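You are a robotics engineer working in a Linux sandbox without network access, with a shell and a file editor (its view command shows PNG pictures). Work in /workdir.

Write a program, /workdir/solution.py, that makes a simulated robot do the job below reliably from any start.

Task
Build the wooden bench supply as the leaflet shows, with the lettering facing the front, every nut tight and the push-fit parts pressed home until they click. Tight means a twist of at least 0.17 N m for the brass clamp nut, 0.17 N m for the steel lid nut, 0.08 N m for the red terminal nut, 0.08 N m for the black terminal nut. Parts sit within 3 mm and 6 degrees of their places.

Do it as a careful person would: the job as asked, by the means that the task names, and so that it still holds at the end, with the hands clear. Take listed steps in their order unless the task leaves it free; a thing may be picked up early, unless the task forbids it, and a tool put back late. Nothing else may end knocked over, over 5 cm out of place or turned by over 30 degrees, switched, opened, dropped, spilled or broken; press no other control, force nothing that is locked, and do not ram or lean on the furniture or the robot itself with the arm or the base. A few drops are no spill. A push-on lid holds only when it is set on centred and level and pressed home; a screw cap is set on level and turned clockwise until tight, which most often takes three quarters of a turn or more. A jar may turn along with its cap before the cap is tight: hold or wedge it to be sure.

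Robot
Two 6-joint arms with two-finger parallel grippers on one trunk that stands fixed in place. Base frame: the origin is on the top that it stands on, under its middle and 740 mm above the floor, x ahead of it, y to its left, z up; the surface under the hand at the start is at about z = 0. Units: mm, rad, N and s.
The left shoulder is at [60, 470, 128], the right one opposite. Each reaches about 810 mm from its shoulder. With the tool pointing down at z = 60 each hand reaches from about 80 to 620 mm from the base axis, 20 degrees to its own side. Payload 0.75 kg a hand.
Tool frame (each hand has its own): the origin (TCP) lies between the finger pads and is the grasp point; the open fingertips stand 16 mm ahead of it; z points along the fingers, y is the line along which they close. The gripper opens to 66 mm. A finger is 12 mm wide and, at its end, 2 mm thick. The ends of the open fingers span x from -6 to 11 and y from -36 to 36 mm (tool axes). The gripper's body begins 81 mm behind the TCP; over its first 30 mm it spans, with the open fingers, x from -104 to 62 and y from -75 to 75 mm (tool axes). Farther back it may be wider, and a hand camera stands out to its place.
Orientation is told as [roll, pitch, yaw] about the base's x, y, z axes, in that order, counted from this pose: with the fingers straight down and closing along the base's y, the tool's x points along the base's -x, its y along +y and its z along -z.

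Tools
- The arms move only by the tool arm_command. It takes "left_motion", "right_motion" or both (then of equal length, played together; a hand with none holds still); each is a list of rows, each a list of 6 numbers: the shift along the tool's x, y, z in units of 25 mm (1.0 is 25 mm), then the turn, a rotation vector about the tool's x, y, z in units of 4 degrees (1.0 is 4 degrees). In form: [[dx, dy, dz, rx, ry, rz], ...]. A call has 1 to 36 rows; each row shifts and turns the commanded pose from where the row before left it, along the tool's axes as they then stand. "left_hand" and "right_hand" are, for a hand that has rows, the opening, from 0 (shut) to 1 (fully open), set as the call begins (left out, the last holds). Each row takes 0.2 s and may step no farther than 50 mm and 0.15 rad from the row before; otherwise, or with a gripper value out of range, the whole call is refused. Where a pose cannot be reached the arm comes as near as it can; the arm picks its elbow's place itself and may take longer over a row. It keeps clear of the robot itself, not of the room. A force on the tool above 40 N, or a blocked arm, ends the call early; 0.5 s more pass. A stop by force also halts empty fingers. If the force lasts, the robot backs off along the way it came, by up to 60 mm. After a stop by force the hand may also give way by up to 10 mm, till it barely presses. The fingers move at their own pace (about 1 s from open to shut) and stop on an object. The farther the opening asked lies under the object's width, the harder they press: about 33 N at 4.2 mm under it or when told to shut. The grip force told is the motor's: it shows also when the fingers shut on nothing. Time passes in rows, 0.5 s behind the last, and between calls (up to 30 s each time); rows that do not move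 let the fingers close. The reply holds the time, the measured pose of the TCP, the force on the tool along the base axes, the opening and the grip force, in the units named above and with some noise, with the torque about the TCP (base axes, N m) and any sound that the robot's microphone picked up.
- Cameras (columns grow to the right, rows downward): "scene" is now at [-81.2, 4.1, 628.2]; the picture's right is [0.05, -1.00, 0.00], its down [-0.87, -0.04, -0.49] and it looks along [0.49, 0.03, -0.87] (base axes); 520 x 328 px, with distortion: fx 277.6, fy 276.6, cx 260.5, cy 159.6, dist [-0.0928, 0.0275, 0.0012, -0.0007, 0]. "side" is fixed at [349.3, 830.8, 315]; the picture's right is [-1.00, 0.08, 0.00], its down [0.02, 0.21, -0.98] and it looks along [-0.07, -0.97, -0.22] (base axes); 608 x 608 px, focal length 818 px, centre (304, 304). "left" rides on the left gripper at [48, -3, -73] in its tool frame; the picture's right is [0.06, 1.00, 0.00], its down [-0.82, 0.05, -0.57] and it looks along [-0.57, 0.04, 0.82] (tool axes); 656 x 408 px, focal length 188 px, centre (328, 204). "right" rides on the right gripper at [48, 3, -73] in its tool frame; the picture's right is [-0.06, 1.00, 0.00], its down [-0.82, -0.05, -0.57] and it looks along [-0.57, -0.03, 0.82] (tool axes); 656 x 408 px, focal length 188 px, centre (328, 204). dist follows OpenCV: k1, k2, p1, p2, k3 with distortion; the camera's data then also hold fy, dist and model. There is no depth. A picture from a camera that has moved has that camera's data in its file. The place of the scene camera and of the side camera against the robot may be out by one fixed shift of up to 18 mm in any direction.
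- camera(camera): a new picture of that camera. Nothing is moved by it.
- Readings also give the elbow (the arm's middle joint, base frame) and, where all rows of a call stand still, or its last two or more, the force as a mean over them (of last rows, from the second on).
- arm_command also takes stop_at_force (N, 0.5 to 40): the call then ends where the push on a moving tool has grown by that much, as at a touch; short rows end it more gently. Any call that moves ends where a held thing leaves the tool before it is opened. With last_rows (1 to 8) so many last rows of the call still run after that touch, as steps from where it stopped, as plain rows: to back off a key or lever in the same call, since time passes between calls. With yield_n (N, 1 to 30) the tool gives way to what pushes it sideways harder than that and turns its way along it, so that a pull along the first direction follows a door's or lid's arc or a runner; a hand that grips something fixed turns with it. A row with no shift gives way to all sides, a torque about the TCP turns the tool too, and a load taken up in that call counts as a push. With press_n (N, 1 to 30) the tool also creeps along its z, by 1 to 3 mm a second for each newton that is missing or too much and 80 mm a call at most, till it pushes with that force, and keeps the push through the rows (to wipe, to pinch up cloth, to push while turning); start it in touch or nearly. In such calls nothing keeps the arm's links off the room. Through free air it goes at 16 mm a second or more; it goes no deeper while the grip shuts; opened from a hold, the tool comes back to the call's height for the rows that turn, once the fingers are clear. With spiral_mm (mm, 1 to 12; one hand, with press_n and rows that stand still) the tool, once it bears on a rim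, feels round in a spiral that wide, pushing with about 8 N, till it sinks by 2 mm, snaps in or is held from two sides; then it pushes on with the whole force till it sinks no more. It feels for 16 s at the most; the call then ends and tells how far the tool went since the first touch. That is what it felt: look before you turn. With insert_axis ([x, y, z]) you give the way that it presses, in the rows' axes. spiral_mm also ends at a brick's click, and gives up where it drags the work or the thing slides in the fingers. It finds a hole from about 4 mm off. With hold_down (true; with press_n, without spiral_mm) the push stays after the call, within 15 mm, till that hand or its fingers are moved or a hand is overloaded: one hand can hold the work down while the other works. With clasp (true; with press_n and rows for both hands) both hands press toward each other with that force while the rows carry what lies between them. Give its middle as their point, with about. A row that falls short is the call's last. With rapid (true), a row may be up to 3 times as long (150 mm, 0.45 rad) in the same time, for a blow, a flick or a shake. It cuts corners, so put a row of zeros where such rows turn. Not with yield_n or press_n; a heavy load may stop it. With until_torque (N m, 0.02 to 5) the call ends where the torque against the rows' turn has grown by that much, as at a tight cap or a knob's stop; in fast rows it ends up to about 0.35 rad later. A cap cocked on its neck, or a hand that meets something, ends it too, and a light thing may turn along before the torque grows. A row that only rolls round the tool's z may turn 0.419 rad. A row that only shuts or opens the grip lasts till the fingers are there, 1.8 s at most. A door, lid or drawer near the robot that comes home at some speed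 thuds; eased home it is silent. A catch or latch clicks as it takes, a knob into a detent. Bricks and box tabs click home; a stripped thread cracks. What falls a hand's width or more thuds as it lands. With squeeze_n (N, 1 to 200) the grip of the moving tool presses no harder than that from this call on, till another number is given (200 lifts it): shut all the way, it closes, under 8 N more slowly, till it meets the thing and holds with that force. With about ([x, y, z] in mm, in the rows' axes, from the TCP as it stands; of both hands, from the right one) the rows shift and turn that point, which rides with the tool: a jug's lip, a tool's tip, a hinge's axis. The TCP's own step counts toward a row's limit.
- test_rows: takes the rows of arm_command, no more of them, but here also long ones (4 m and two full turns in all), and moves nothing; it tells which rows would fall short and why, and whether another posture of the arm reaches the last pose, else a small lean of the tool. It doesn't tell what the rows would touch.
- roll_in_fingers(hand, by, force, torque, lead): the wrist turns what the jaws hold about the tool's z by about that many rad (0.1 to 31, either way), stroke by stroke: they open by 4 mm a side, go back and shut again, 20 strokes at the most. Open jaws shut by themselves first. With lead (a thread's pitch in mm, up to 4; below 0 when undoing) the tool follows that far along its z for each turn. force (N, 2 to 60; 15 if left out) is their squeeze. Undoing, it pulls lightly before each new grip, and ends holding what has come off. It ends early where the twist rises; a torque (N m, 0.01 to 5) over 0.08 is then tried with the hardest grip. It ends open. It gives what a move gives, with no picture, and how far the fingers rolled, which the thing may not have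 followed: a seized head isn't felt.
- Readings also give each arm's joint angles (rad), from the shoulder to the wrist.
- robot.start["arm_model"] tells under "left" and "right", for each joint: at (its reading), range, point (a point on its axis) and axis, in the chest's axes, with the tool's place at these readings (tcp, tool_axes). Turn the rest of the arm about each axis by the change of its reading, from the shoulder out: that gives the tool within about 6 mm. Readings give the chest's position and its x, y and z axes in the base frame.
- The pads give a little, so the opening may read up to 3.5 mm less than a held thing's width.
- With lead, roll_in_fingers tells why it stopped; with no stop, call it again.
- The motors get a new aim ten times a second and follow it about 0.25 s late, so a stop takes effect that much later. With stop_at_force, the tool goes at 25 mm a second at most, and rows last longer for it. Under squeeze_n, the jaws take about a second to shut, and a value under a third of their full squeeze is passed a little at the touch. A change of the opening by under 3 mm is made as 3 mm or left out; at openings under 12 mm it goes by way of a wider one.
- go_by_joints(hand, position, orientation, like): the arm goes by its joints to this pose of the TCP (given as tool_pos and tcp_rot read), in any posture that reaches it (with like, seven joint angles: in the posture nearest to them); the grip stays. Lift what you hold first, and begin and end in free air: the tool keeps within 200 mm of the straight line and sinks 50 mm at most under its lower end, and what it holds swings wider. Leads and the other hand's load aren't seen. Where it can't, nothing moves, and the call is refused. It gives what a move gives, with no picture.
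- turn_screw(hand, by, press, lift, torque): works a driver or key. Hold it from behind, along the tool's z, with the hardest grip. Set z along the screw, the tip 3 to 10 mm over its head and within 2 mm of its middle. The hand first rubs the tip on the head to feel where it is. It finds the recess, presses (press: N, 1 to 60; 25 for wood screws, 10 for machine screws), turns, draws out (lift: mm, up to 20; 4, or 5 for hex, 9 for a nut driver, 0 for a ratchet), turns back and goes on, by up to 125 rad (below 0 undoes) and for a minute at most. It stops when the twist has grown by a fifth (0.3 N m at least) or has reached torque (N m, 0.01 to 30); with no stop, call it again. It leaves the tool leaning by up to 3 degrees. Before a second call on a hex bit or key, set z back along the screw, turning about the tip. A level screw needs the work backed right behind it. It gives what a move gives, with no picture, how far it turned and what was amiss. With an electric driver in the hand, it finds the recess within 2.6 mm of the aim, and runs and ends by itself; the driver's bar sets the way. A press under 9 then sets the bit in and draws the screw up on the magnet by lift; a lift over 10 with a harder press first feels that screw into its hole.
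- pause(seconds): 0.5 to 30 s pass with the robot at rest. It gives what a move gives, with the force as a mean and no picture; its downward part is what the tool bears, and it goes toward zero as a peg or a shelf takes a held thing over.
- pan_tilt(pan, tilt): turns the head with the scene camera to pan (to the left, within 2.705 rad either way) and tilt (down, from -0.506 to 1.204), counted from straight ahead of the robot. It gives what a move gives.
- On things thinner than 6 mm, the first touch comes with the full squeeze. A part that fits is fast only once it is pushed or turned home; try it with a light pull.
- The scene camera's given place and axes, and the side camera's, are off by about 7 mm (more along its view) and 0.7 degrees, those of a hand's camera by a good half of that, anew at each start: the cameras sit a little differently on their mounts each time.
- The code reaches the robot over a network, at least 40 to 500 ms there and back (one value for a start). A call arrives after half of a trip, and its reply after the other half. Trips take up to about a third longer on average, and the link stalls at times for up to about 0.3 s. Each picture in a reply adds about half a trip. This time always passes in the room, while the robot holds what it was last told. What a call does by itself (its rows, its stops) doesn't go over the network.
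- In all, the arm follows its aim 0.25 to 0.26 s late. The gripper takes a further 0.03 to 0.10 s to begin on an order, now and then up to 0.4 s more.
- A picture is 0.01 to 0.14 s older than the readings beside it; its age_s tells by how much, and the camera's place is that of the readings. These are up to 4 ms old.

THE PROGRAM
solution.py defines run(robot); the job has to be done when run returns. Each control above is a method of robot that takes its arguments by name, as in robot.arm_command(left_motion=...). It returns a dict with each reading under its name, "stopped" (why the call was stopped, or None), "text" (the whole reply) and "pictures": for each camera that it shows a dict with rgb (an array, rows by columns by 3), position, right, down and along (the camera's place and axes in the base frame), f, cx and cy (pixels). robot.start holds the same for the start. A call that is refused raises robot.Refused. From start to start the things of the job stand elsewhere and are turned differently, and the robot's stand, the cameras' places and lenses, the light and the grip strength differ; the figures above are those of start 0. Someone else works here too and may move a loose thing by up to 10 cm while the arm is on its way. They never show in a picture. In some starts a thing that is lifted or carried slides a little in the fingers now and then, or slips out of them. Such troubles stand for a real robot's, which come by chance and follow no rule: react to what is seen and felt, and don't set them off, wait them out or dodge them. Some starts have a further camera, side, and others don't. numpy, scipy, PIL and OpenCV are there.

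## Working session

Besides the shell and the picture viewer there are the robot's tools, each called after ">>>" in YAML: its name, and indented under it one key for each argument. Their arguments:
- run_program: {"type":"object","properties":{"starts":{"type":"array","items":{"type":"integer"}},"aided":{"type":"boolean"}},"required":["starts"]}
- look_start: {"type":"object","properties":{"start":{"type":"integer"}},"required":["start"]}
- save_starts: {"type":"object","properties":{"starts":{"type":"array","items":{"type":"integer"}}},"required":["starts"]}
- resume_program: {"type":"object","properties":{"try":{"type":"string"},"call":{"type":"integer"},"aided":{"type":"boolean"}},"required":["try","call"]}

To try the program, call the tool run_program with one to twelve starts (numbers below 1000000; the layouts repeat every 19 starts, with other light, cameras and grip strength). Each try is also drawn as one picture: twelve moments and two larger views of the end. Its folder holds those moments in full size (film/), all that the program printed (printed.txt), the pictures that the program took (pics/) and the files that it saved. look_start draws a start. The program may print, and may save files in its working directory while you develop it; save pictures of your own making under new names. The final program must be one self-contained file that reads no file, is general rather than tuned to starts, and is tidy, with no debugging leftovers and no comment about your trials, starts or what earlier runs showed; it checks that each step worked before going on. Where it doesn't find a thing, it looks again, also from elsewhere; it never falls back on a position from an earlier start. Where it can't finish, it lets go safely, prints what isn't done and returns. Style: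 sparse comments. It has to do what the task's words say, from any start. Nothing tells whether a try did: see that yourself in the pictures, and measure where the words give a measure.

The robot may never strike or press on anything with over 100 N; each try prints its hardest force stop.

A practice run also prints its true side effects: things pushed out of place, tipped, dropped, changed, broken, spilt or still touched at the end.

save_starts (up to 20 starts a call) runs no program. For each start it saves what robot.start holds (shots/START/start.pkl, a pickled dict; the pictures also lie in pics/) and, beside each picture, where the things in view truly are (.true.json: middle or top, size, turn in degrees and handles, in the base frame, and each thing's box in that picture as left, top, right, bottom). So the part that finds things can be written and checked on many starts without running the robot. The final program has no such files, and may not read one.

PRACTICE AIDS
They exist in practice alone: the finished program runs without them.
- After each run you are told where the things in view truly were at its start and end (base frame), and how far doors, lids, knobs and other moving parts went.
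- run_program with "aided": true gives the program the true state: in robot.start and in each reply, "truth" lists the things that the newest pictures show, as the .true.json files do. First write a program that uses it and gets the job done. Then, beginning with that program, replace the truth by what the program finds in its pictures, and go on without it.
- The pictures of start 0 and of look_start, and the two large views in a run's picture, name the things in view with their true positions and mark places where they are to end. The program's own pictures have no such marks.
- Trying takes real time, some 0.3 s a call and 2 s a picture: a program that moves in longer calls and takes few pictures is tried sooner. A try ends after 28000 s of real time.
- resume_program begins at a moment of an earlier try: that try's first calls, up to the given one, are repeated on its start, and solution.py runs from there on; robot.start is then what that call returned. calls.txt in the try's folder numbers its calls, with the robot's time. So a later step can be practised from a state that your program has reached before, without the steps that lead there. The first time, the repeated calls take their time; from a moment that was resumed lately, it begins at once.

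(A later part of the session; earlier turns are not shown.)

```bash
cd /workdir; cat src/k_plan.py src/j_world.py
```

```text
# ---------------------------------------------------------------- choosing grips

LEANS = (0, 7, -7, 14, -14, 21, -21, 28, -28, 35, -35, 42, -42)
SPARE, ROLL = 13, 2.8


class Grip:
    """A way to hold a part: the tool's pose in the part's frame, the width held, and a cost."""

    def __init__(self, point, axis, approach, width, cost, pad):
        R = np.c_[np.cross(axis, approach), axis, approach]
        self.point, self.width, self.cost = point, width, cost
        self.pose = frame(point - R @ (pad, 0, 12), R)
        self.opening = min(width + SPARE, 66)


def grips(part, pinches, down=-Z, leans=LEANS, pad=2.0):
    """Grips that come from the direction down, in the part's frame, leaning about their closing axis."""
    found = []
    for rank, (point, axes, width) in enumerate(pinches):
        for axis in (sign * a for a in axes for sign in SIDES if abs(a @ down) < 0.35):
            straight = unit(down - (down @ axis) * axis)
            found += [Grip(np.array(point, float), axis, rot(axis * a * DEG) @ straight, width,
                           0.7 * rank + 0.1 * abs(a) + 3 * abs(axis @ down), pad) for a in leans]
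    return found


def turning_grips(part, P, Q):
    """Grips that can lift a part from pose P and lay it down in pose Q."""
    far = tilt_of(P[2, :3], Q[2, :3]) > 45
    found = grips(part, [*part.pinches, *part.low, *part.spare], -unit(P[2, :3] + Q[2, :3]), LEANS[:5] if far else LEANS)
    return [g for g in found if max(abs(T[2, :3] @ g.pose[:3, 1]) for T in (P, Q)) < 0.3]


@functools.lru_cache(None)
def seat_grips(part):
    return grips(part, part.pinches, leans=(0,), pad=0.0) if part.way == 'screw' else grips(part, part.pinches, leans=LEANS[:-2])


def press_grips(part):
    """Poses of the nearly shut fingertips just over the top of a part, toward its higher end unless it is a push fit."""
    (_, y, _), axes, width = part.pinches[0]
    slope = (inv(part.seated) @ part.pose)[2] / DEG
    y = {'lid': y, 'board': 11 * np.clip(slope[1] / 2, -1, 1)}.get(part.name, 0)
    end = 0.6 * part.shape.corners[:, 0].max()
    places = [0] if part.way == 'push' else [end * np.clip(slope[0], -1, 1), np.copysign(end, slope[0])]
    tops = [100 - part.shape.cast(np.array([x + 1e-3, y + 1e-3, 100.0]), -Z[None])[0][0] for x in places]
    axes = axes if part.way == 'push' else [X, Y][:1 + (width > 6)]
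    return grips(part, [((x, y, top + 8), axes, 5) for x, top in zip(places, tops)], leans=LEANS[:7], pad=3.8)


def reach_cost(hand, T, rise=25, roll=0.0, stretched=STRETCHED):
    """What it costs an arm to work at a pose and above it; infinite out of reach."""
    least = min(slack(hand, T, stretched), slack(hand, raised(T, rise), stretched))
    return np.inf if least < 0 else 10 * max(0.15 - least, 0) + 0.2 * abs(joints(hand, T)[5] - roll)


def stretch(nut, seat):
    """How far the nearer arm has to stretch from shoulder to wrist to hold a nut over its seat."""
    return min(norm(seat[:3, 3] + Z * (HAND + nut.entry + 35) - shoulder(hand)) for hand in SIDE)


def cheapest(options, more):
    """The option of least cost among (cost, ...), where more(option) adds a slow part to the cost."""
    best, least = None, np.inf
    for option in sorted(options, key=lambda o: o[0]):
        if option[0] >= least:
            break
        cost = option[0] + more(*option[1:])
        if cost < least:
            best, least = option[1:], cost
    return least, best


def few(options, more, count):
    """For each arm, the first few of some (cost, arm, ...) whose slow cost is finite, with that cost added."""
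    found = []
    for option in sorted(options, key=lambda o: o[0]):
        if option[0] < np.inf and sum(f[1] is option[1] for f in found) < count:
            found += [(option[0] + cost, *option[1:]) for cost in [more(*option[1:])] if cost < np.inf]
    return found


def backed(T, mm):
    return T @ shift(z=-mm)


class Planner:
    def __init__(self, world, arms):
        self.world, self.arms, self.failed = world, arms, []

    def crowding(self, part, P, grip, opening):
        """The cost of coming down on a part at pose P with a grip; infinite if the hand would hit something."""
        obstacles, cost = self.world.placed(part), 0.0
        for rise in (0, 12, 30, 60):
            T = raised(P @ grip.pose, rise)
            rooms = self.world.hand_rooms(T, opening, obstacles)
            if min(rooms.min(), self.world.hand_rooms(T, opening, [(part.shape, P)]).min()) < 0:
                return np.inf
            cost = max(cost, 0.06 * (np.maximum(6 - rooms, 0) ** 2).sum())
        gaps = np.array([gap6(T, P @ grip.pose) for T in self.failed]).reshape(-1, 6) / (20, 20, 20, 0.3, 0.3, 0.3)
        return cost + 3 * np.exp(-(gaps ** 2).sum(1)).sum()

    def pick_cost(self, part, grip, P=None):
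        return self.crowding(part, part.pose if P is None else P, grip, grip.opening)

    def seating(self, arm, part, grip):
        """The cost of seating a part held with a grip, and the best turn."""
        roll = -ROLL * SIDE[arm.hand] * (part.way == 'screw')
        seats = {turn: raised(part.host.pose @ part.seat @ spin(Z, turn), part.drop) for turn in part.turns}
        far = part.way == 'screw' and stretch(part, seats[0]) > 590
        rise, limit = (part.entry + 9 - part.drop, OVERSTRETCHED) if far else (part.entry + 12, STRETCHED)
        options = [(reach_cost(arm.hand, S @ grip.pose, rise, roll, limit), turn) for turn, S in seats.items()]
        return cheapest(options, lambda turn: self.crowding(part, seats[turn], grip, grip.width + 9))

    def direct(self, part):
        """The best (arm, grip) that takes a part from where it stands straight to its seat."""
        if tilt_of(part.pose[:3, 2]) > 30:
            return np.inf, None
        options = [(grip.cost + reach_cost(arm.hand, part.pose @ grip.pose), arm, grip) for arm in self.arms for grip in seat_grips(part)]

        def more(arm, grip):
            cost = self.seating(arm, part, grip)[0]
            return cost + self.pick_cost(part, grip) if cost < np.inf else cost
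        return cheapest(options, more)

    def finals(self, part, count=4):
        """Some good (cost, arm, grip) for seating a part."""
        options = [(g.cost, arm, g) for arm in self.arms for g in seat_grips(part)]
        if part.turns is ANY_TURN:
            options = [o for o in options if abs(o[2].pose[1, 1]) > 0.999]
        return few(options, lambda arm, grip: self.seating(arm, part, grip)[0], count)

    def picks(self, part, P, among, count=4):
        """Some good (cost, arm, grip) for lifting a part from pose P."""
        options = [(g.cost + reach_cost(arm.hand, P @ g.pose), arm, g) for arm in self.arms for g in among]
        return few(options, lambda arm, grip: self.pick_cost(part, grip, P), count)

    def meeting(self, part, giver, given, taken):
        """The cost of passing a part from one grip to another, and the part's pose for it."""
        least = np.inf
        for (a, gap_a), (b, gap_b) in itertools.permutations(((given, given.opening), (taken, taken.opening))):
            body = [(s, a.pose) for s in (fingers(round(a.width)), gripper_body())]
            for back, gap in ((0, b.width), (0, gap_b), (12, gap_b), (35, gap_b)):
                points, berth = hand_points(round(gap))
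                points = apply(backed(b.pose, back), points)
                least = min(least, *((s.distance(apply(inv(T), points)) - 2 * berth + 0.8).min() for s, T in body))
        if least < 0.5:
            return np.inf, None
        taker, = [arm for arm in self.arms if arm is not giver]
        across, down = unit(given.pose[:3, 2] - taken.pose[:3, 2]), unit(given.pose[:3, 2] + taken.pose[:3, 2])
        level = np.c_[Y * SIDE[giver.hand], -Z, -X * SIDE[giver.hand]] @ np.c_[across, down, np.cross(across, down)].T
        poses = [shift(x, 0, 215) @ spin(Z, a) @ spin(Y, b) @ frame(R=level)
                 for x in (170, 240) for a, b in itertools.product((0, -25, 25), repeat=2)]
        costs = [reach_cost(giver.hand, H @ given.pose) + reach_cost(taker.hand, H @ taken.pose) for H in poses]
        return min(costs) + 0.3 * max(5 - least, 0) ** 2, poses[np.argmin(costs)]

    def handover(self, part, held=None):
        """The best (giver, its grip, the taker's grip, meeting pose) for a part that lies loose, or is held as (arm, grip)."""
        for count in (10, 40):
            picks = [(0, *held)] if held else self.picks(part, part.pose, grips(part, part.low, -part.pose[2, :3]), count + 4)
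            finals = self.finals(part, count)
            options = [(a + b, giver, given, taken) for a, giver, given in picks for b, taker, taken in finals if taker is not giver]
            best = cheapest(options, lambda *option: self.meeting(part, *option)[0])[1]
            if best:
                return (*best, self.meeting(part, *best)[1])
        return None

    def spots(self, part):
        """Places on the table with room around a part."""
        grid = np.mgrid[90:430:20, -420:421:20, 10:11].reshape(3, -1).T.astype(float)
        room = np.min([shape.distance(apply(inv(T), grid), 150.0) for shape, T in self.world.placed(part)], 0) - part.shape.radius
        room = np.minimum(room, 45) - 0.2 * np.maximum(norm(grid[:, None] - [shoulder(h) for h in SIDE], axis=2).min(1) - 480, 0)
        found = []
        for k in np.argsort(-room + 0.03 * np.abs(grid[:, 1])):
            if room[k] > 14 and len(found) < 24 and all(norm(grid[k] - p) > 45 for _, p in found):
                found.append((0.08 * (45 - room[k]), grid[k]))
        return [(cost, shift(*p[:2])) for cost, p in found]

    def staging(self, part, rest, then=None):
        """The best (arm, grip, pose) for laying a part down in a rest, where one of some (cost, arm, grip) can take it next."""
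        picks, options = self.picks(part, part.pose, turning_grips(part, part.pose, rest)), []
        for (cost, spot), yaw in itertools.product(self.spots(part) if picks else (), range(0, 360, 30)):
            Q = spot @ spin(Z, yaw) @ rest
            steps = [min(((c + reach_cost(arm.hand, Q @ g.pose), arm, g) for c, arm, g in among), key=lambda o: o[0])
                     for among in (picks, then) if among]
            options.append((cost + sum(step[0] for step in steps), *steps[0][1:], Q, steps[-1][2]))
        cost, best = cheapest(options, lambda arm, grip, Q, after: sum(self.pick_cost(part, g, Q) for g in (grip, after)))
        return cost, best and best[:3]

    def aside(self, part):
        return self.staging(part, part.grounded(part.nearest_rest(part.pose)))

    def resting(self, arm):
        """The best pose for laying down the part that an arm holds, as it is held."""
        part = arm.held
        rests = [*part.rests, part.grounded(part.pose)]
        places = [(cost + 10 * (rest is rests[-1]), spot @ spin(Z, yaw) @ rest)
                  for cost, spot in self.spots(part) for yaw in range(0, 360, 45) for rest in rests]
        options = [(cost + reach_cost(arm.hand, Q @ inv(part.local)), Q) for cost, Q in [*places, (2, part.last_seen)]]
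        return cheapest(options, lambda Q: self.pick_cost(part, arm.hold, Q))[1]

    def closer(self, part):
        """The best (arm, grip, pose) that leaves a part easier to take for its seat."""
        rests = [part.grounded(part.nearest_rest(part.pose)), *part.rests]
        rests = [R for R in rests if tilt_of(R[2, :3], part.pose[2, :3]) < 105]
        for rest in sorted(rests, key=lambda R: tilt_of(R[:3, 2]) // 60 + tilt_of(R[2, :3], part.pose[2, :3]) / 200):
            if tilt_of(rest[:3, 2]) < 30:
                then = self.finals(part)
            elif part.low:
                takers = {taker for _, taker, _ in self.finals(part, 1)}
                then = [(g.cost, arm, g) for arm in self.arms if takers - {arm} for g in grips(part, part.low, -rest[2, :3], (0, 21, -21))]
            else:
                better = min((R for R in part.rests if tilt_of(R[2, :3], rest[2, :3]) < 105), key=lambda R: tilt_of(R[:3, 2]))
                then = [(g.cost, arm, g) for arm in self.arms for g in turning_grips(part, rest, better)]
            cost, best = self.staging(part, rest, sorted(then, key=lambda o: o[0])[:8])
            if best:
                return cost, best
        return np.inf, None

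    def lookout(self, watcher, arm):
        """A pose from which one hand sees the face of the panel that the other lowers."""
        part = arm.held
        own, options = heading(shoulder(watcher.hand) - part.middle), []
        for turn, far, pitch in itertools.product(range(-75, 76, 15), (170, 200, 240), (-10, -25)):
            out = rot(Z * (own + turn) * DEG) @ X
            T = tool(part.middle + far * out + 30 * Z, own + turn + 180, pitch)
            options.append((reach_cost(watcher.hand, T) + far / 50 + 2 / (0.1 + abs(out @ part.pose[:3, 1])), T))
        obstacles = [*self.world.placed(), *((shape, raised(T, -z)) for shape, T in arm.bulk for z in (0, 35, 70))]
        return cheapest(options, lambda T: 0 if self.world.hand_rooms(T, 66, obstacles).min() > MARGIN else np.inf)[1]

    def strain(self, C):
        """How far the seats still to be reached lie beyond the arms' easy reach, with the case at pose C."""
        seats = [(part, C @ (np.eye(4) if part.host is self.world.case else part.host.seat) @ part.seat)
                 for part in self.world.parts if part.way == 'screw' and not part.done]
        return sum(max(stretch(*seat) - 578, 0) for seat in seats)

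    def case_move(self):
        """(arm, grip, pose) for sliding the case within reach, or None if that gains nothing."""
        case = self.world.case
        if self.strain(case.pose) < 8 or self.world.part('lid').done:
            return None
        loose = [(t.shape, t.pose) for t in self.world.things if t.local is not None and t.parent is None and t is not case]
        rim = case.shape.skin(6.0)
        rim = np.r_[rim, rim[rim[:, 2] < 5] * (1, 1, 0) + Z * 8][(np.abs(np.r_[rim, rim[rim[:, 2] < 5]][:, :2]) > (74, 84)).any(1)]
        steps = [np.array([x, y, 0, 0, 0, a * DEG]) for x in range(-42, 15, 7) for y in range(-42, 43, 7) for a in (0, -8, 8, -16, 16)]
        before = gap6(self.world.case_start, case.pose)
        steps = [d for d in steps if not d.any() or norm((before + d)[:2]) < 40 and abs(before[5] + d[5]) < 20 * DEG]
        options = [(self.strain(nudge(case.pose, d)) + 0.05 * norm(d[:3]) + 8 * abs(d[5]), d) for d in steps]

        def room(T):
            return min(shape.distance(apply(inv(P) @ T, rim)).min() for shape, P in loose)

        needed = min(room(case.pose) - 0.5, 7)
        cost, best = cheapest(options, lambda d: 0 if all(room(nudge(case.pose, d * k)) > needed for k in (1, 0.66, 0.33)) else np.inf)
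        if cost > self.strain(case.pose) - 3:
            return None
        goal = nudge(case.pose, best[0])
        picks = [(c + reach_cost(arm.hand, goal @ g.pose), arm, g) for c, arm, g in self.picks(case, case.pose, grips(case, case.pinches))]
        cost, best = cheapest(picks, lambda arm, grip: self.pick_cost(case, grip, goal))
        return best and (*best, goal)
# ---------------------------------------------------------------- clearance and paths

MARGIN = 14.0


@functools.lru_cache(None)
def hand_points(gap):
    """Points on the gripper, and the berth that each one needs."""
    points = np.r_[fingers(gap).skin(3.0), gripper_body().skin(9.0)]
    return points, 0.4 + 0.04 * (16.5 - points[:, 2])


class World:
    """What is known of the things on the table."""

    def __init__(self):
        self.case, self.parts = kit()
        self.rack, self.stand = Thing('rack', rack_solids()), Thing('stand', stand_solids())
        self.stand.pose = np.eye(4)
        self.things = [self.case, *self.parts, self.rack, self.stand]
        self.members, self.case_start = ((), self.case.shape), None

    def part(self, name):
        return next(part for part in self.parts if part.name == name)

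    def work(self):
        """The case with all that is fixed to it, as one shape."""
        members = tuple(p for p in self.parts if p.done)
        if members != self.members[0]:
            solids = [s.moved(inv(self.case.pose) @ t.pose) for t in (self.case, *members) for s in t.shape.solids]
            self.members = members, Shape(solids)
        return self.members[1]

    def add_fixture(self, name, solids):
        self.things.append(Thing(name, solids))
        self.things[-1].pose = np.eye(4)

    def placed(self, *without):
        """(shape, pose) of every thing whose place is known and that no hand holds."""
        return [(t.shape, t.pose) for t in self.things
                if t.local is not None and t not in without and not isinstance(t.parent, Arm)]

    def near(self, point, reach, *without):
        return [(s, T) for s, T in self.placed(*without) if norm(apply(T, s.middle) - point) < s.radius + reach]

    def loose(self, near, reach):
        """The other parts that lie about within reach of a thing, the nearest first."""
        gaps = [(p.shape.distance(apply(inv(p.pose) @ near.pose, near.shape.skin(5.0)), reach).min(), p)
                for p in self.parts if p is not near and p.local is not None and p.parent is None]
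        return [p for gap, p in sorted(gaps, key=lambda g: g[0]) if gap < reach]

    def alike(self, part):
        """The other parts of about its size whose places are known."""
        return [p for p in self.parts if p is not part and p.local is not None and abs(p.shape.radius - part.shape.radius) < 4]

    @staticmethod
    def rise(thing, T, shape, P):
        """How far a thing must rise from pose T to lie on top of a shape at pose P."""
        points = apply(T, thing.shape.skin(5.0))
        sky = points.mean(0) + 3000 * Z
        depth = shape.cast(apply(inv(P), sky), (points - sky) @ P[:3, :3])[0]
        return 3000 * (1 - np.percentile(np.minimum(depth, 1), 4))

    def support(self, thing, T):
        others = self.near(apply(T, thing.shape.middle), thing.shape.radius, thing)
        return max((self.rise(thing, T, shape, P) for shape, P in others), default=0.0)

    def covers(self, part):
        """The loose parts that lie on a part."""
        return [p for p in self.loose(part, 8.0)
                if p.middle[2] > part.middle[2] + 2 and self.rise(part, part.pose, p.shape, p.pose) > 0]

    @staticmethod
    def rooms(points, berth, obstacles):
        """The spare room between some points and the table and each obstacle."""
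        middle = (points.min(0) + points.max(0)) / 2
        reach = norm(points - middle, axis=1).max() + 28
        return np.array([(points[:, 2] - berth).min()] + [
            (shape.distance(apply(inv(T), points), 28.0) - berth).min()
            for shape, T in obstacles if norm(apply(T, shape.middle) - middle) < reach + shape.radius])

    def hand_rooms(self, T, gap, obstacles, held=None):
        points, berth = hand_points(round(gap))
        if held:
            skin = apply(held.local, held.shape.skin(5.0))
            points, berth = np.r_[points, skin], np.r_[berth, np.full(len(skin), 2.0)]
        return self.rooms(apply(T, points), berth, obstacles)

    def room(self, arm, T, obstacles):
        return self.hand_rooms(T, arm.gap, obstacles, arm.held).min()

    def route(self, arm, goal, more=()):
        """Poses that lead an arm to the goal clear of everything; near the ends it may be as close as they are."""
        obstacles, start = [*self.placed(), *more], arm.pose
        ends = [(T[:3, 3], self.room(arm, T, obstacles)) for T in (start, goal)]
        best, most = [], -np.inf
        for rise in (None, 0, 35, 70, 110, 160):
            level = max(start[2, 3], goal[2, 3]) + (rise or 0)
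            via = [] if rise is None else [within_reach(arm.hand, raised(T, level - T[2, 3]))
                                           for T in (start, goal) if level > T[2, 3] + 1]
            if all(slack(arm.hand, T) > -0.1 for T in via):
                spare = np.inf
                for T in (forward(arm.hand, q) for q in arm.joint_path(via + [goal], 14.0)):
                    needed = min(MARGIN, *(r - 1.5 + 0.5 * norm(T[:2, 3] - p[:2]) for p, r in ends))
                    spare = min(spare, self.room(arm, T, obstacles) - needed)
                    if spare < min(most, 0):
                        break
                if spare > most:
                    best, most = via, spare
                if spare >= 0:
                    break
        return best + [goal]
```

```bash
cd /workdir; cat src/j_zfind.py src/f_find.py src/a_base.py; cat xdev.py xskill.py e9.py
```

```text
# ---------------------------------------------------------------- finding things

FOUND = 0.3


def best(options):
    return max(options, key=lambda option: option[0])


def prefer(likely, other, share):
    """The likelier of two (score, pose), unless it scores less than a share of the other."""
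    return likely if likely[0] > share * other[0] else other


class Finder:
    """Finds things in calibrated views, given what the world already knows."""

    def __init__(self, world, views, area=AREA):
        self.world, self.views, self.area = world, views, area
        self.mosaics, self.masked = {}, views

    def mask(self, *without):
        """Leaves the known things out of the search, but for those on which others may lie."""
        self.mosaics, self.masked = {}, [copy.copy(view) for view in self.views]
        for view in self.masked:
            view.hide([(fingers(view.gap), view.tool), *self.world.placed(*without)])

    def mosaic(self, level):
        if level not in self.mosaics:
            self.mosaics[level] = Mosaic(self.masked, level, self.area)
        return self.mosaics[level]

    def judge(self, thing, guess, mm=6.0, tilt=3.0, high=2.0):
        """Fits a thing near a guessed pose; returns a score and the pose."""
        middle = apply(guess, thing.shape.middle)
        views = nearest_views(self.views, middle, 0.7 * thing.shape.radius, 4)
        if not views:
            return 0.0, guess
        others = self.world.near(middle, thing.shape.radius + 60, thing)
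        prior = belief((mm, mm, high), (tilt, tilt, 0.1 if thing.looks_round(guess) else 10))
        span = int(np.clip(1.1 * mm * views[0].f / norm(views[0].pose[:3, 3] - middle), 6, 10))
        fit = Fit(thing.shape, views, guess, prior, others, (span, span // 2, 2), spacing=max(1.5, thing.shape.radius / 30))
        inside, around = colour_match(views, thing.shape, fit.pose, others)
        score, top = (fit.score + inside) / 2 * around, apply(fit.pose, thing.shape.middle) + 8 * Z
        if thing.name in ('lid nut', 'knob') and thing.looks_round(fit.pose) and top[2] < 50:
            bored = thing.name == 'lid nut' or fit.pose[2, 2] < 0
            score *= 1 if shows_bore(views, top) == bored else 0.4
        return score, fit.pose

    def settle(self, thing, T, turns=(0,), steps=(0 * Z,)):
        """The best fit among poses like T that are turned and shifted, lying on the table or on what is there."""
        middle = apply(T, thing.shape.middle)
        guesses = [shift(*middle + step) @ spin(Z, turn) @ shift(*-middle) @ T for turn in turns for step in steps]
        return best(self.judge(thing, raised(guess, z)) for guess in guesses for z in {0.0, self.world.support(thing, guess)})

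    def polish(self, thing, score, T):
        """Looks for a better fit close to a rough one."""
        rack = self.world.rack
        if thing.thin and rack.local is not None and norm(gap6(rack.pose @ thing.racked, T)[:3]) < 25:
            slots = [shift(*S[:2, 3], thing.racked[2, 3]) @ spin(Z, heading(S[:3, 0])) for S in (rack.pose @ thing.racked, T)]
            return best(self.judge(thing, S @ shift(x), 4.0, 1.0, 0.3) for S in slots for x in (0, 5, -5))
        if not thing.rests or tilt_of(thing.nearest_rest(T)[2, :3], T[2, :3]) > 40:
            return best([(score, T), *(self.judge(thing, shift(*d) @ T) for d in 3 * np.array([X, -X, Y, -Y]))])
        if not thing.looks_round(T):
            turns = (12, -12, 90, -90) if thing.shape.radius < 35 else (4, -4)
            score, T = best([(score, T), self.settle(thing, thing.nearest_rest(T), turns)])
            score, T = prefer((score, T), self.settle(thing, thing.nearest_rest(T), (180,)), 0.95)
        score, T = best([(score, T), self.settle(thing, thing.nearest_rest(T), (0,), 3 * np.array([X, -X, Y, -Y]))])
        return prefer(self.judge(thing, thing.nearest_rest(T), 3.0, 0.2), (score, T), 0.9)

    def candidates(self, thing, rests, floor=0):
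        """Some (score, pose) at which a thing may lie."""
        found = []
        if thing.racked is not None and self.world.rack.local is not None:
            score, T = self.judge(thing, self.world.rack.pose @ thing.racked)
            found.append((1.3 * score, T))
        for rest in rests:
            yaws = (0,) if thing.looks_round(rest) else range(0, 360, 6 if thing.shape.radius > 45 else 15)
            level = floor + min(round(apply(rest, thing.shape.middle)[2] / 6) * 6, 12)
            spots = self.mosaic(level).search(thing.shape, rest, yaws, 9 if len(yaws) == 1 else 4)
            fits = [self.settle(thing, T, (0, 180)[:len(yaws)]) for score, T in spots if score > 0.3 * spots[0][0]]
            found += [(score * (1 if rest is rests[0] else 0.85), T) for score, T in fits]
        return found

    def assign(self, options):
        """Gives each thing the best of its (score, thing, pose) that no likelier one claims."""
        taken = []
        for score, thing, T in sorted(options, key=lambda o: -o[0]):
            middle = apply(T, thing.shape.middle)
            if score > 0.6 * FOUND and thing not in taken and all(norm((middle - t.middle)[:2]) > 16 for t in taken):
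                score, T = self.polish(thing, score, T)
                if score > FOUND:
                    thing.attach(None, T)
                    taken.append(thing)

    def find_all(self):
        """Finds whatever is still missing in the way it usually lies, the large things first."""
        world = self.world
        for things in ([world.rack], *([p for p in world.parts if p.shape.radius > r] for r in (100, 50, 28, 0))):
            things = [t for t in things if t.local is None]
            if things:
                self.mask(world.rack)
                self.assign([(score, t, T) for t in things for score, T in self.candidates(t, t.rests[:1])])

    def find(self, part):
        """Finds a part that may lie in any way, on the table or on the work."""
        self.mask(self.world.rack)
        found = self.candidates(part, part.rests)
        if part.last_seen is not None:
            found += [self.judge(part, part.last_seen)]
            found += [self.judge(part, raised(part.seated, z)) for z in np.arange(0, part.entry + 1, 4)]
        if max((score for score, _ in found), default=0) < 1.5 * FOUND:
            self.mosaics, self.masked = {}, self.views
            found += self.candidates(part, part.rests, 76 if self.world.part('lid').done else 18)
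        alike = [p.middle for p in self.world.alike(part)]
        self.assign([(score, part, T) for score, T in found if all(norm(apply(T, part.shape.middle) - m) > 10 for m in alike)])
# ---------------------------------------------------------------- searching from above

AREA = (-30, 700, -560, 560)


def square(point, reach):
    return point[0] - reach, point[0] + reach, point[1] - reach, point[1] + reach


class Mosaic:
    """Views blended into one picture of a level plane; rows run along x, columns along y."""

    def __init__(self, views, level, area=AREA, step=2.0):
        self.corner, self.step = np.array([area[0], area[2]], float), step
        x, y = np.mgrid[area[0]:area[1]:step, area[2]:area[3]:step]
        points = np.dstack([x, y, np.full_like(x, level)]).astype(np.float32)
        total, weights = np.zeros_like(points), np.full(x.shape, 1e-12, np.float32)
        for view in views:
            q = (points - view.pose[:3, 3].astype(np.float32)) @ view.pose[:3, :3].astype(np.float32)
            uv = view.pixels(q)
            height = view.pose[2, 3] - level
            weight = (height ** 2 / (q ** 2).sum(-1)) ** 8 * (200 / height) ** 4 * view.sees(uv)
            total += view.sample(uv) * weight[..., None]
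            weights += weight
        self.rgb, self.seen = total / weights[..., None], weights > 1e-7
        self.maps = {}

    def like(self, colour):
        if colour not in self.maps:
            self.maps[colour] = np.where(self.seen, likeness(self.rgb, colour), 0.3).astype(np.float32)
        return self.maps[colour]

    def shows(self, colour):
        """Where a material may be, which is never where the mat is."""
        return (1 - 0.9 * self.like(MAT)) * (0.7 * self.like(colour) + 0.3 * (1 - self.like(PINE)))

    def search(self, shape, rest, yaws, count=3):
        """The best (score, pose) for a shape that lies in the pose rest, shifted and turned."""
        n = int(shape.radius / self.step) + 5
        grid = np.mgrid[-n:n + 1, -n:n + 1].reshape(2, -1).T * self.step
        best, turn = np.full(self.seen.shape, -np.inf, np.float32), np.zeros(self.seen.shape)
        shown = {colour: self.shows(colour) for colour in np.unique(shape.colour)}
        for yaw in yaws:
            T = inv(spin(Z, yaw) @ rest)
            face = shape.cast(apply(T, (0, 0, 3000)), np.c_[grid, np.full(len(grid), -3000)] @ T[:3, :3].T)[1]
            face = face.reshape(2 * n + 1, -1)
            inside = face >= 0
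            rim = cv2.dilate(inside.astype(np.uint8), np.ones((7, 7))) > cv2.dilate(inside.astype(np.uint8), np.ones((3, 3)))
            score, total = 0.0, 0.0
            for colour in np.unique(shape.colour[face[inside]]):
                mask = inside & (shape.colour[face] == colour)
                share = mask.sum() / inside.sum()
                kernel = mask / mask.sum() * share ** 0.5 - rim / rim.sum() * share ** 0.5 * 0.7
                score = score + cv2.filter2D(shown[colour], -1, kernel.astype(np.float32))
                total += share ** 0.5
            turn[score / total > best] = yaw
            best = np.maximum(best, score / total)
        found = []
        for _ in range(count):
            i, j = np.unravel_index(best.argmax(), best.shape)
            found.append((float(best[i, j]), shift(*(self.corner + self.step * np.array([i, j]))) @ spin(Z, turn[i, j]) @ rest))
            cv2.circle(best, (int(j), int(i)), int(max(0.6 * shape.radius, 16) / self.step), -np.inf, -1)
        return found


def white_balance(views):
    """Channel gains that give the mat its usual colour."""
    mosaic = Mosaic(views, 0, step=6.0)
    rgb = mosaic.rgb[mosaic.seen]
    green = (rgb[:, 1] > 1.05 * rgb[:, 0]) & (rgb[:, 1] > 0.97 * rgb[:, 2]) & (rgb.min(1) > 50)
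    return np.float32(MAT_COLOUR / np.median(rgb[green], 0) if green.sum() > 50 else (1, 1, 1))


def nearest_views(views, point, radius, count):
    """The closest views that show all around a point."""
    around = point + radius * np.array([0 * X, X, -X, Y, -Y])
    cost = [norm(v.pose[:3, 3] - point) * (3 - 2 * v.sees(v.project(around)).mean()) if v.sees(v.project(point)) else np.inf
            for v in views]
    return [views[k] for k in np.argsort(cost)[:count] if cost[k] < np.inf]


def colour_match(views, shape, T, others):
    """How much better a shape explains the colours within its outline than their background does, and those around it."""
    inside, around = [np.zeros((0, 2))], []
    for view in views:
        uv = view.project(apply(T, shape.corners))
        low, high = np.clip([uv.min(0), uv.max(0)], 0, view.size)
        step = max(np.sqrt(np.prod(high - low) / 400), 0.5)
        grid = np.stack(np.meshgrid(*(np.arange(a - 3 - 4 * step, b + 3 + 4 * step, step) for a, b in zip(low, high))), -1)
        uv = grid.reshape(-1, 2)
        depth, colour, _, _ = cast_all(view, [(shape, T)], uv)
        beyond, behind, _, _ = cast_all(view, others, uv)
        away = step * cv2.distanceTransform(np.uint8(colour < 0).reshape(grid.shape[:2]), cv2.DIST_L2, 3).ravel()
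        seen, visible = view.sample(uv), view.sees(uv)
        background = likeness(seen, np.maximum(behind, MAT))
        inside.append(np.c_[likeness(seen, colour) - 0.5 * background, colour][visible & (depth < beyond)])
        own = np.max([likeness(seen, c) for c in np.unique(shape.colour)], 0)
        around += list(np.maximum(background, 1 - own)[visible & (away > 1.5) & (away < 3 + 4 * step)])
    gain, colour = np.vstack(inside).T
    if len(gain) < 20 or not around:
        return 0.0, 0.0
    return np.average(gain, weights=np.bincount(colour.astype(int))[colour.astype(int)] ** -0.4), np.mean(around)


def shows_bore(views, point):
    """Whether a level face is much darker at a point than around it."""
    rings = point + np.array([np.c_[circle(0, 0, r, 8), np.zeros(8)] for r in (0.8, 1.6, 6.5)])
    lights = [view.sample(view.project(rings)).mean(2) for view in views]
    return np.median([light[:2].min() / (np.median(light[2]) + 1) for light in lights]) < 0.6


def stripe_turn(view, T):
    """How far a capacitor is turned from pose T, by the cross scored in its top and the stripe on its rim."""
    a = np.arange(360) * DEG
    uv = view.project(apply(T, [np.c_[-r * np.cos(a), -r * np.sin(a), [30] * 360] for r in (2.5, 3.5, 4.5, 5.5, 6.5, 9.1, 9.7)]))
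    light = np.log(view.sample(uv).mean(2) + 10)
    top, rim = light[:5].mean(0).reshape(4, 90).mean(0), light[5:].mean(0)
    cross = (np.roll(top, 14) + np.roll(top, -14)) / 2 - top
    if tilt_of(view.pose[:3, 3] - apply(T, 30 * Z), T[:3, 2]) > 55 or not view.sees(uv[:5]).all() or cross.max() < 0.04:
        return 0.0

    def stripe(turn):
        beside = max(rim[turn + k * np.arange(32, 45)].mean() for k in SIDES)
        return rim[turn + np.arange(-16, 17)].mean() - beside + 0.2 * (abs(turn) <= 45)
    return max(cross.argmax() + 45 + 90 * np.arange(-2, 2), key=stripe)


def leaflet_solids(mosaic):
    """A wedge that holds the leaning leaflet, from the white sheet at the far side of the mat."""
    white = np.uint8(mosaic.like(WHITE) > np.maximum(mosaic.like(MAT), 0.4))
    white[:int((440 - mosaic.corner[0]) / mosaic.step)] = 0
    white = cv2.morphologyEx(cv2.morphologyEx(white, cv2.MORPH_CLOSE, np.ones((5, 5))), cv2.MORPH_OPEN, np.ones((9, 9)))
    _, label, stats, _ = cv2.connectedComponentsWithStats(white)
    wide = np.flatnonzero(stats[1:, cv2.CC_STAT_WIDTH] * mosaic.step > 200) + 1
    points = np.argwhere(np.isin(label, wide)) * mosaic.step + mosaic.corner
    points = points[np.abs(points[:, 1]) < 480]
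    x = points[:, 0].min(initial=720)
    y0, y1 = np.percentile(points[points[:, 0] < x + 30, 1], (0, 100)) if len(points) else (-200, 200)
    return [prism(rectangle(x, x + 200, y0, y1), 0, 300, WHITE, rectangle(x + 150, x + 200, y0, y1))]


def wall_distance(views):
    """How far to the right the mat ends at the wall."""
    mosaic = Mosaic(views, 0, (240, 520, -800, -540), 4.0)
    ends = np.flatnonzero(np.percentile(mosaic.like(MAT), 80, axis=0) < 0.4)
    return 800 - mosaic.step * ends.max(initial=0)
"""Builds the wooden bench supply with two arms, guided by the hand cameras."""
import contextlib
import copy
import functools
import itertools

import cv2
import numpy as np
from scipy.optimize import least_squares
from scipy.spatial.transform import Rotation

DEG = np.pi / 180
X, Y, Z = np.eye(3)
DOWN = np.diag([-1.0, 1.0, -1.0])
norm = np.linalg.norm


def unit(v):
    return np.asarray(v, float) / max(norm(v), 1e-9)


def rot(v):
    return cv2.Rodrigues(np.asarray(v, float))[0]


def rotvec(R):
    return Rotation.from_matrix(R[:3, :3]).as_rotvec()


def frame(p=(0, 0, 0), R=None):
    T = np.eye(4)
    T[:3, 3] = p
    if R is not None:
        T[:3, :3] = R[:3, :3]
    return T


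def spin(axis, degrees):
    return frame(R=rot(np.asarray(axis, float) * degrees * DEG))


def shift(x=0.0, y=0.0, z=0.0):
    return frame((x, y, z))


def inv(T):
    return frame(-T[:3, :3].T @ T[:3, 3], T[:3, :3].T)


def apply(T, points):
    return np.asarray(points, float) @ T[:3, :3].T + T[:3, 3]


def nudge(T, d):
    """Shifts and turns a pose about its own origin, in the outer frame's axes."""
    return frame(T[:3, 3] + d[:3], rot(d[3:]) @ T[:3, :3])


def gap6(A, B):
    """The nudge that takes pose A to pose B."""
    return np.r_[B[:3, 3] - A[:3, 3], rotvec(B[:3, :3] @ A[:3, :3].T)]


def raised(T, mm):
    return shift(z=mm) @ T


def wrap(a, period=360.0):
    return (a + period / 2) % period - period / 2


def heading(v):
    return np.arctan2(v[1], v[0]) / DEG


def tilt_of(v, axis=Z):
    return np.arccos(np.clip(unit(v) @ unit(axis), -1, 1)) / DEG


def lean(a, b):
    """The least rotation that takes direction a to direction b."""
    return rot(unit(np.cross(a, b)) * tilt_of(a, b) * DEG)
np.set_printoptions(precision=1,suppress=True,linewidth=200)
import pickle,os,re,time
NAMES={'transformer':'ring transformer','disc':'steel clamp disc','brass nut':'brass clamp nut','board':'green regulator board','heat sink':'finned heat sink','capacitor':'blue smoothing capacitor','back panel':'black back panel','front panel':'cream front panel','lid':'plywood supply lid','lid nut':'steel lid nut','voltmeter':'black panel voltmeter','outlet':'blue charging outlet','switch':'red rocker switch','knob':'white voltage knob','case':'plywood supply case'}
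def pack(v,tag):
    return dict(tag=tag,h=v.arm.hand,png=cv2.imencode('.png',v.rgb)[1],gains=np.ones(3),pose=v.pose,tool=v.tool,gap=v.gap,f=v.f,centre=v.centre)
def g6(A,B): return gap6(A,B)*[1,1,1,1/DEG,1/DEG,1/DEG]
class Overtime(Exception): pass
LIMIT=[1e18]
class Spy:
    def __init__(s,robot,n=0): s.r,s.n,s.start,s.Refused,s.truth,s.log=robot,n,robot.start,robot.Refused,robot.start.get('truth',[]),open('log.txt','w');s.rec=open('rec.pkl','wb')
    def __getattr__(s,k):
        def f(**a):
            if time.time()>LIMIT[0]: raise Overtime()
            s.n+=1;r=getattr(s.r,k)(**a)
            if k!='camera': pickle.dump((s.n,k,a,{x:y for x,y in r.items() if x not in('pictures','truth','text')}),s.rec);s.rec.flush()
            if r.get('truth'):
                s.truth=r['truth']
                for t in s.truth:
                    if 'case' in t['name']:
                        c=np.r_[t['centre'][:2],t['yaw']]
                        if 'c' in vars(s) and abs(c-s.c).max()>1.5: note('   ! case moved',c-s.c,'by call',s.n);abs(c-s.c).max()>8 and print('   ! case moved',c-s.c,'by call',s.n)
                        if 'c' not in vars(s) or abs(c-s.c).max()>1.5: s.c=c
            if re.search('crack|thud',r['text']): print('  #',s.n,extra(r)[-60:])
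            if k!='camera': s.log.write(f"#{s.n} {k} { {x:(len(y) if x.endswith('motion') else y) for x,y in a.items()} }\n{r['text']}\n");s.log.flush()
            return r
        return f
def extra(r): return ' | '.join(l for l in r['text'].split('\n') if not re.match(r'(time_s|left[_ ]|right[_ ]|chest|head pan|stops so far|$)',l))
def note(*a):
    with open('notes.txt','a') as f: print(*a,file=f)
SHOTS=[0]
def shot(name,views,items,size=330):
    ims=[]
    for view in views:
        uvs=[view.project(apply(T,Outline(view,s,T,(),1.5).points)) for s,T in items]
        u=uvs[0] if len(uvs[0]) else np.array([[0,0],view.size]);c=(u.min(0)+u.max(0))/2;r=max((u.max(0)-u.min(0)).max()/2+14,30);k=size/2/r
        im=cv2.warpAffine(np.clip(view.rgb[...,::-1],0,255).astype(np.uint8),np.array([[-k,0,size/2+c[0]*k],[0,-k,size/2+c[1]*k]]),(size,size),flags=cv2.INTER_CUBIC)
        for j,uv in enumerate(uvs):
            for p in np.rint((c-uv)*k+size/2).astype(int):
                if 0<=p.min() and p.max()<size: im[p[1],p[0]]=[(0,255,255),(255,0,255),(255,255,0)][j%3]
        for col,w in(((0,0,0),3),((255,255,255),1)): cv2.putText(im,name,(3,14),0,.45,col,w)
        ims.append(im)
    SHOTS[0]+=1;os.makedirs('o',exist_ok=True);cv2.imwrite(f'o/{SHOTS[0]:03d}_{name.split()[0]}.png',np.hstack(ims))
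def save(job,tag):
    ids={id(t):k for k,t in enumerate(job.world.things+job.arms)}
    pickle.dump(dict(n=job.link.robot.n,arms=[{k:v for k,v in vars(a).items() if k not in('link','held','hold')} for a in job.arms],held=[ids.get(id(a.held)) for a in job.arms],holds=[a.hold and vars(a.hold) for a in job.arms],
        things=[(ids.get(id(t.parent)),{k:v for k,v in vars(t).items() if k in('local','done','turn','fast','last_seen')}) for t in job.world.things],elbow=dict(ELBOW_OUT),start=job.world.case_start,
        leaflet=[(s.low,s.high) for t in job.world.things if t.name=='leaflet' for s in t.shape.solids]),open(f'ck_{tag}.pkl','wb'));note('ck',tag,job.link.robot.n)
def load_job(job,d):
    job.world.case_start=d.get('start',d['things'][0][1]['local'])
    if d['leaflet']: job.world.add_fixture('leaflet',[Solid(a,b,WHITE) for a,b in d['leaflet']])
    allt=job.world.things+job.arms;ELBOW_OUT.update(d['elbow'])
    for a,v,h,g in zip(job.arms,d['arms'],d['held'],d['holds']):
        vars(a).update(v);a.held=None if h is None else allt[h]
        if g:
            a.hold=Grip.__new__(Grip);vars(a.hold).update(g)
            if h is not None and hasattr(allt[h],'seat'): a.hold=next((k for k in seat_grips(allt[h]) if np.allclose(k.pose,a.hold.pose)),a.hold)
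    for t,(p,v) in zip(job.world.things,d['things']): vars(t).update(v);t.parent=None if p is None else allt[p]
    return job
def restore(robot,path):
    d=pickle.load(open(path,'rb'));spy=Spy(robot,d['n']);spy.start=dict(robot.start,pictures={h:spy.camera(camera=h)['pictures'][h] for h in SIDE})
    if 'left_tool_pos' not in spy.start: spy.start=dict(spy.pause(seconds=.5),pictures=spy.start['pictures'])
    return load_job(Job(spy),d)
def tpose(t): return shift(*t['centre'][:2])@spin(Z,t['yaw'])
def from_truth(job,tr):
    W=job.world;tr=list(tr)
    for p in W.parts:
        t=next((t for t in tr if t['name']==NAMES.get(p.name)),None)
        if t is None: continue
        tr.remove(t);T=tpose(t)@shift(z=t['foot_top_z'][0])
        p.pose=T@{'board':shift(z=1.6),'lid':shift(z=7),'voltmeter':shift(z=14),'heat sink':shift(z=9)@spin(X,103)@shift(z=-12.5),'capacitor':shift(0,12.5,11)@spin(X,90),
          'switch':shift(z=7.7)@spin(Y,-82),'outlet':shift(0,-2,7.8)@spin(X,79)}.get(p.name,np.eye(4))
        if p.name=='front panel': W.rack.pose=tpose(t)
    for p in W.parts:
        if p.name in('heat sink','capacitor','switch','outlet') and p.local is not None:
            T=p.nearest_rest(p.pose);p.pose=raised(T,min(W.support(p,T),6))
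def true_in_case(job,name):
    r=job.link.robot;r.camera(camera='scene');c=[t for t in r.truth if t['name']==NAMES['case']][0]
    return [(apply(inv(tpose(c)),t['centre']).round(1).tolist(),'yaw',round(wrap(t['yaw']-c['yaw'])),'tilt',t['tilt'],t['foot_top_z']) for t in r.truth if t['name']==NAMES[name]],c['centre'][:2],c['yaw']
def part(job,name,k=0): return [p for p in job.world.parts if p.name==name][k]
import traceback
def safe(f,*a,**k):
    try: return f(*a,**k)
    except Overtime: raise
    except Exception: note('HOOK',traceback.format_exc()[-300:])
def hook(cls,name,after,before=lambda *a,**k:None):
    f=getattr(cls,name)
    def g(*a,**k):
        b=safe(before,*a,**k);r=f(*a,**k);safe(after,r,b,*a,**k);return r
    setattr(cls,name,g)
JOB=[None]
def N(): return '#%d'%JOB[0].link.robot.n
def perr(p): return g6(np.eye(4),inv(p.seated)@p.pose)
def keep(name,V,**more):
    os.makedirs('k',exist_ok=True);W=JOB[0].world
    pickle.dump(dict(views=[pack(v,name) for v in V],poses=[None if t.local is None else t.pose for t in W.things],held=[isinstance(t.parent,Arm) for t in W.things],truth=JOB[0].link.robot.truth,**more),open(f'k/{JOB[0].link.robot.n:04d}_{name.replace(" ","_")}.pkl','wb'))
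def _m(ok,P0,job,p,V,*a,**k):
    s=Finder(job.world,V).judge(p,p.pose)[0];shot(f'{p.name} pick {s:.2f} {N()}',V,[(p.shape,p.pose)]);note(N(),f' measure {p.name} {ok} {s:.2f}',g6(P0,p.pose));keep('measure '+p.name,V,before=P0)
hook(Hands,'measure',_m,lambda job,p,*a,**k:p.pose)
def _t(F,P0,job,p,V,*a,**k): shot(p.name+' host %.2f '%F.score+N(),V,[(p.shape,p.pose)]);note(N(),f'   track {p.name} {F.score:.2f} n{F.count:.0f}',g6(P0,p.pose))
hook(Hands,'track',_t,lambda job,p,*a,**k:p.pose)
def _h(F,L,job,arm,v,**k): p=arm.held;shot(p.name+' held %.2f '%F.score+N(),[v],[(p.shape,v.tool@p.local)]);note(N(),f'   hold {F.score:.2f}',g6(L,p.local),arm.get('finger_gap'));keep('hold '+p.name,[v],before=L,local=p.local)
hook(Hands,'check_hold',_h,lambda job,arm,v,**k:arm.held.local)
def _c(e,n,arm,*a,**k):
    if arm.held: note(N(),f'  close_in({arm.link.robot.n-n})',perr(arm.held) if hasattr(arm.held,'seat') else '')
hook(Arm,'close_in',_c,lambda arm,*a,**k:arm.link.robot.n)
hook(Arm,'dip',lambda r,b,arm,mm,*a,**k:(mm>0.5 or not k) and note(N(),'     dip %.1f'%mm,*a,perr(arm.held)[:3] if arm.held else arm.pose[:3,3],arm.get('ft_force').round(),extra(arm.link.reply)))
hook(Assembly,'observe',lambda r,b,job,arm,*a,**k:note('     seen',perr(arm.held),verdict(job,arm.held)))
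hook(Assembly,'present',lambda r,b,job,arm,*a,**k:note(N(),'presented',perr(arm.held),verdict(job,arm.held)))
hook(Arm,'roll',lambda r,b,arm,to,*a,**k:arm.held and note(N(),'     roll %.2f lag %.3f tw %.2f'%(arm.rolled,SIDE[arm.hand]*arm.aim[5]-arm.rolled,arm.twist),perr(arm.held)[:3],arm.get('ft_force').round(),arm.get('finger_gap'),extra(arm.link.reply)[:70]))
def truths(p): return [t for t in JOB[0].link.robot.truth if t['name']==NAMES.get(p.name)]
hook(Assembly,'nut_height',lambda r,b,job,arm,p:note(N(),'   nut at %.1f'%r,[t['foot_top_z'] for t in truths(p)]))
def _i(F,b,job,p,V): shot(p.name+' inspect %.2f '%F.score+N(),V,[(p.shape,p.pose)]);note(N(),'  inspect %.2f'%F.score,perr(p),verdict(job,p))
hook(Assembly,'inspect',_i,lambda job,p,V:keep('inspect '+p.name,V))
def _f(r,b,job,p,arm,g,*a): note(N(),'fetch',p.name,arm.hand,r,'lean %.0f'%tilt_of(arm.pose[:3,2],-Z),g6(inv(g.pose),p.local) if r else '')
hook(Hands,'fetch',_f)
for _n in('put_down','hand_over','find','find_case','press','lower'): hook(Job,_n,lambda r,b,job,*a,_n=_n,**k:note(N(),_n,'done'))
def _s(r,b,arm,*a,**k):
    e=extra(arm.link.reply)
    if e and 'torque grew' not in e and not e.startswith(('right joints','left joints')): note(N(),'      !',e[:200])
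hook(Arm,'send',_s)
hook(Assembly,'present',lambda *a:None,lambda job,arm:save(job,'held%d'%job.world.parts.index(arm.held)))
import collections
STAT=collections.Counter()
for _c,_n in((Job,'put_down'),(Job,'find'),(Job,'press'),(Job,'find_case'),(Job,'stroke'),(Job,'fetch')): hook(_c,_n,lambda *a,**k:None,lambda *a,_n=_n,**k:STAT.update([_n]))
hook(Arm,'close_in',lambda r,b,arm,T,*a,**k:a[1:2]==(3.0,) and STAT.update(['probe']))
def verdict(job,p):
    "true misfit of a part, in the case's frame"
    r=job.link.robot;c=[t for t in r.truth if t['name']==NAMES['case']];U=truths(p)
    if not c or not U: return ''
    C=tpose(c[0]);S=inv(job.world.case.pose)@p.seated;k=apply(S,p.shape.corners);m=(k.min(0)+k.max(0))/2
    t=min(U,key=lambda t:norm(apply(inv(C),t['centre'])-m));d=apply(inv(C),t['centre'])-m
    return 'true %.0f %.0f %.0f yaw %s tilt %s'%(*d,'-' if p.turns is ANY_TURN else round(wrap(t['yaw']-c[0]['yaw'])),t['tilt'])+(' h%.0f'%np.diff(t['foot_top_z'])[0])*int(p.thin)
def _d(r,t0,job,p):
    line=' '.join([N(),p.name,'snap'*p.fast,verdict(job,p),'%.0fs'%(time.time()-t0),*(f'{k}{v}' for k,v in STAT.items() if v>1 or k not in('fetch','probe'))]);STAT.clear()
    print(line,file=open('sum.txt','a'));note('==',line);save(job,'done%d'%job.world.parts.index(p))
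hook(Job,'install',_d,lambda job,p:time.time())
_fit=Job.fit_part
def _fp(job,p,a):
    try: return _fit(job,p,a)
    except Trouble as e: note(N(),'TROUBLE',e);print(N(),p.name,'TROUBLE',e,file=open('sum.txt','a'));raise
Job.fit_part=_fp
import sys
def print(*a,file=None,_p=print,**k): _p(*a,file=file or open('said.txt','a'),**k)
def say(*a): sys.stdout.write(' '.join(map(str,a))+'\n')
def begin(robot):
    if os.path.exists('/workdir/resume.txt'):
        JOB[0]=restore(robot,open('/workdir/resume.txt').read().strip());return JOB[0]
    job=JOB[0]=Job(Spy(robot));job.prepare();print('missing',[p.name for p in job.world.parts if p.local is None],ELBOW_OUT);save(job,'prep');return job
SKIP=()
def run(robot):
    t0=time.time();job=begin(robot);bad=[]
    for k,p in enumerate(job.world.parts):
        if not p.done and k not in SKIP:
            LIMIT[0]=min(time.time()+1100,t0+6600)
            try: job.install(p)
            except Exception as e:
                bad.append(p.name);say(N(),p.name,type(e).__name__,'' if isinstance(e,(Trouble,Overtime)) else traceback.format_exc()[-400:])
                if len(bad)>2 or p.name=='lid' or time.time()>t0+6600: return
                LIMIT[0]=time.time()+200
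                try:
                    job.back_off()
                    for a in job.arms:
                        if a.held: job.stow(a)
                except Exception as e: say('cannot go on',e);return
                job.link.awaited=None
    LIMIT[0]=1e18;job.finish();say('end %.0f s'%(time.time()-t0),N(),bad)
```

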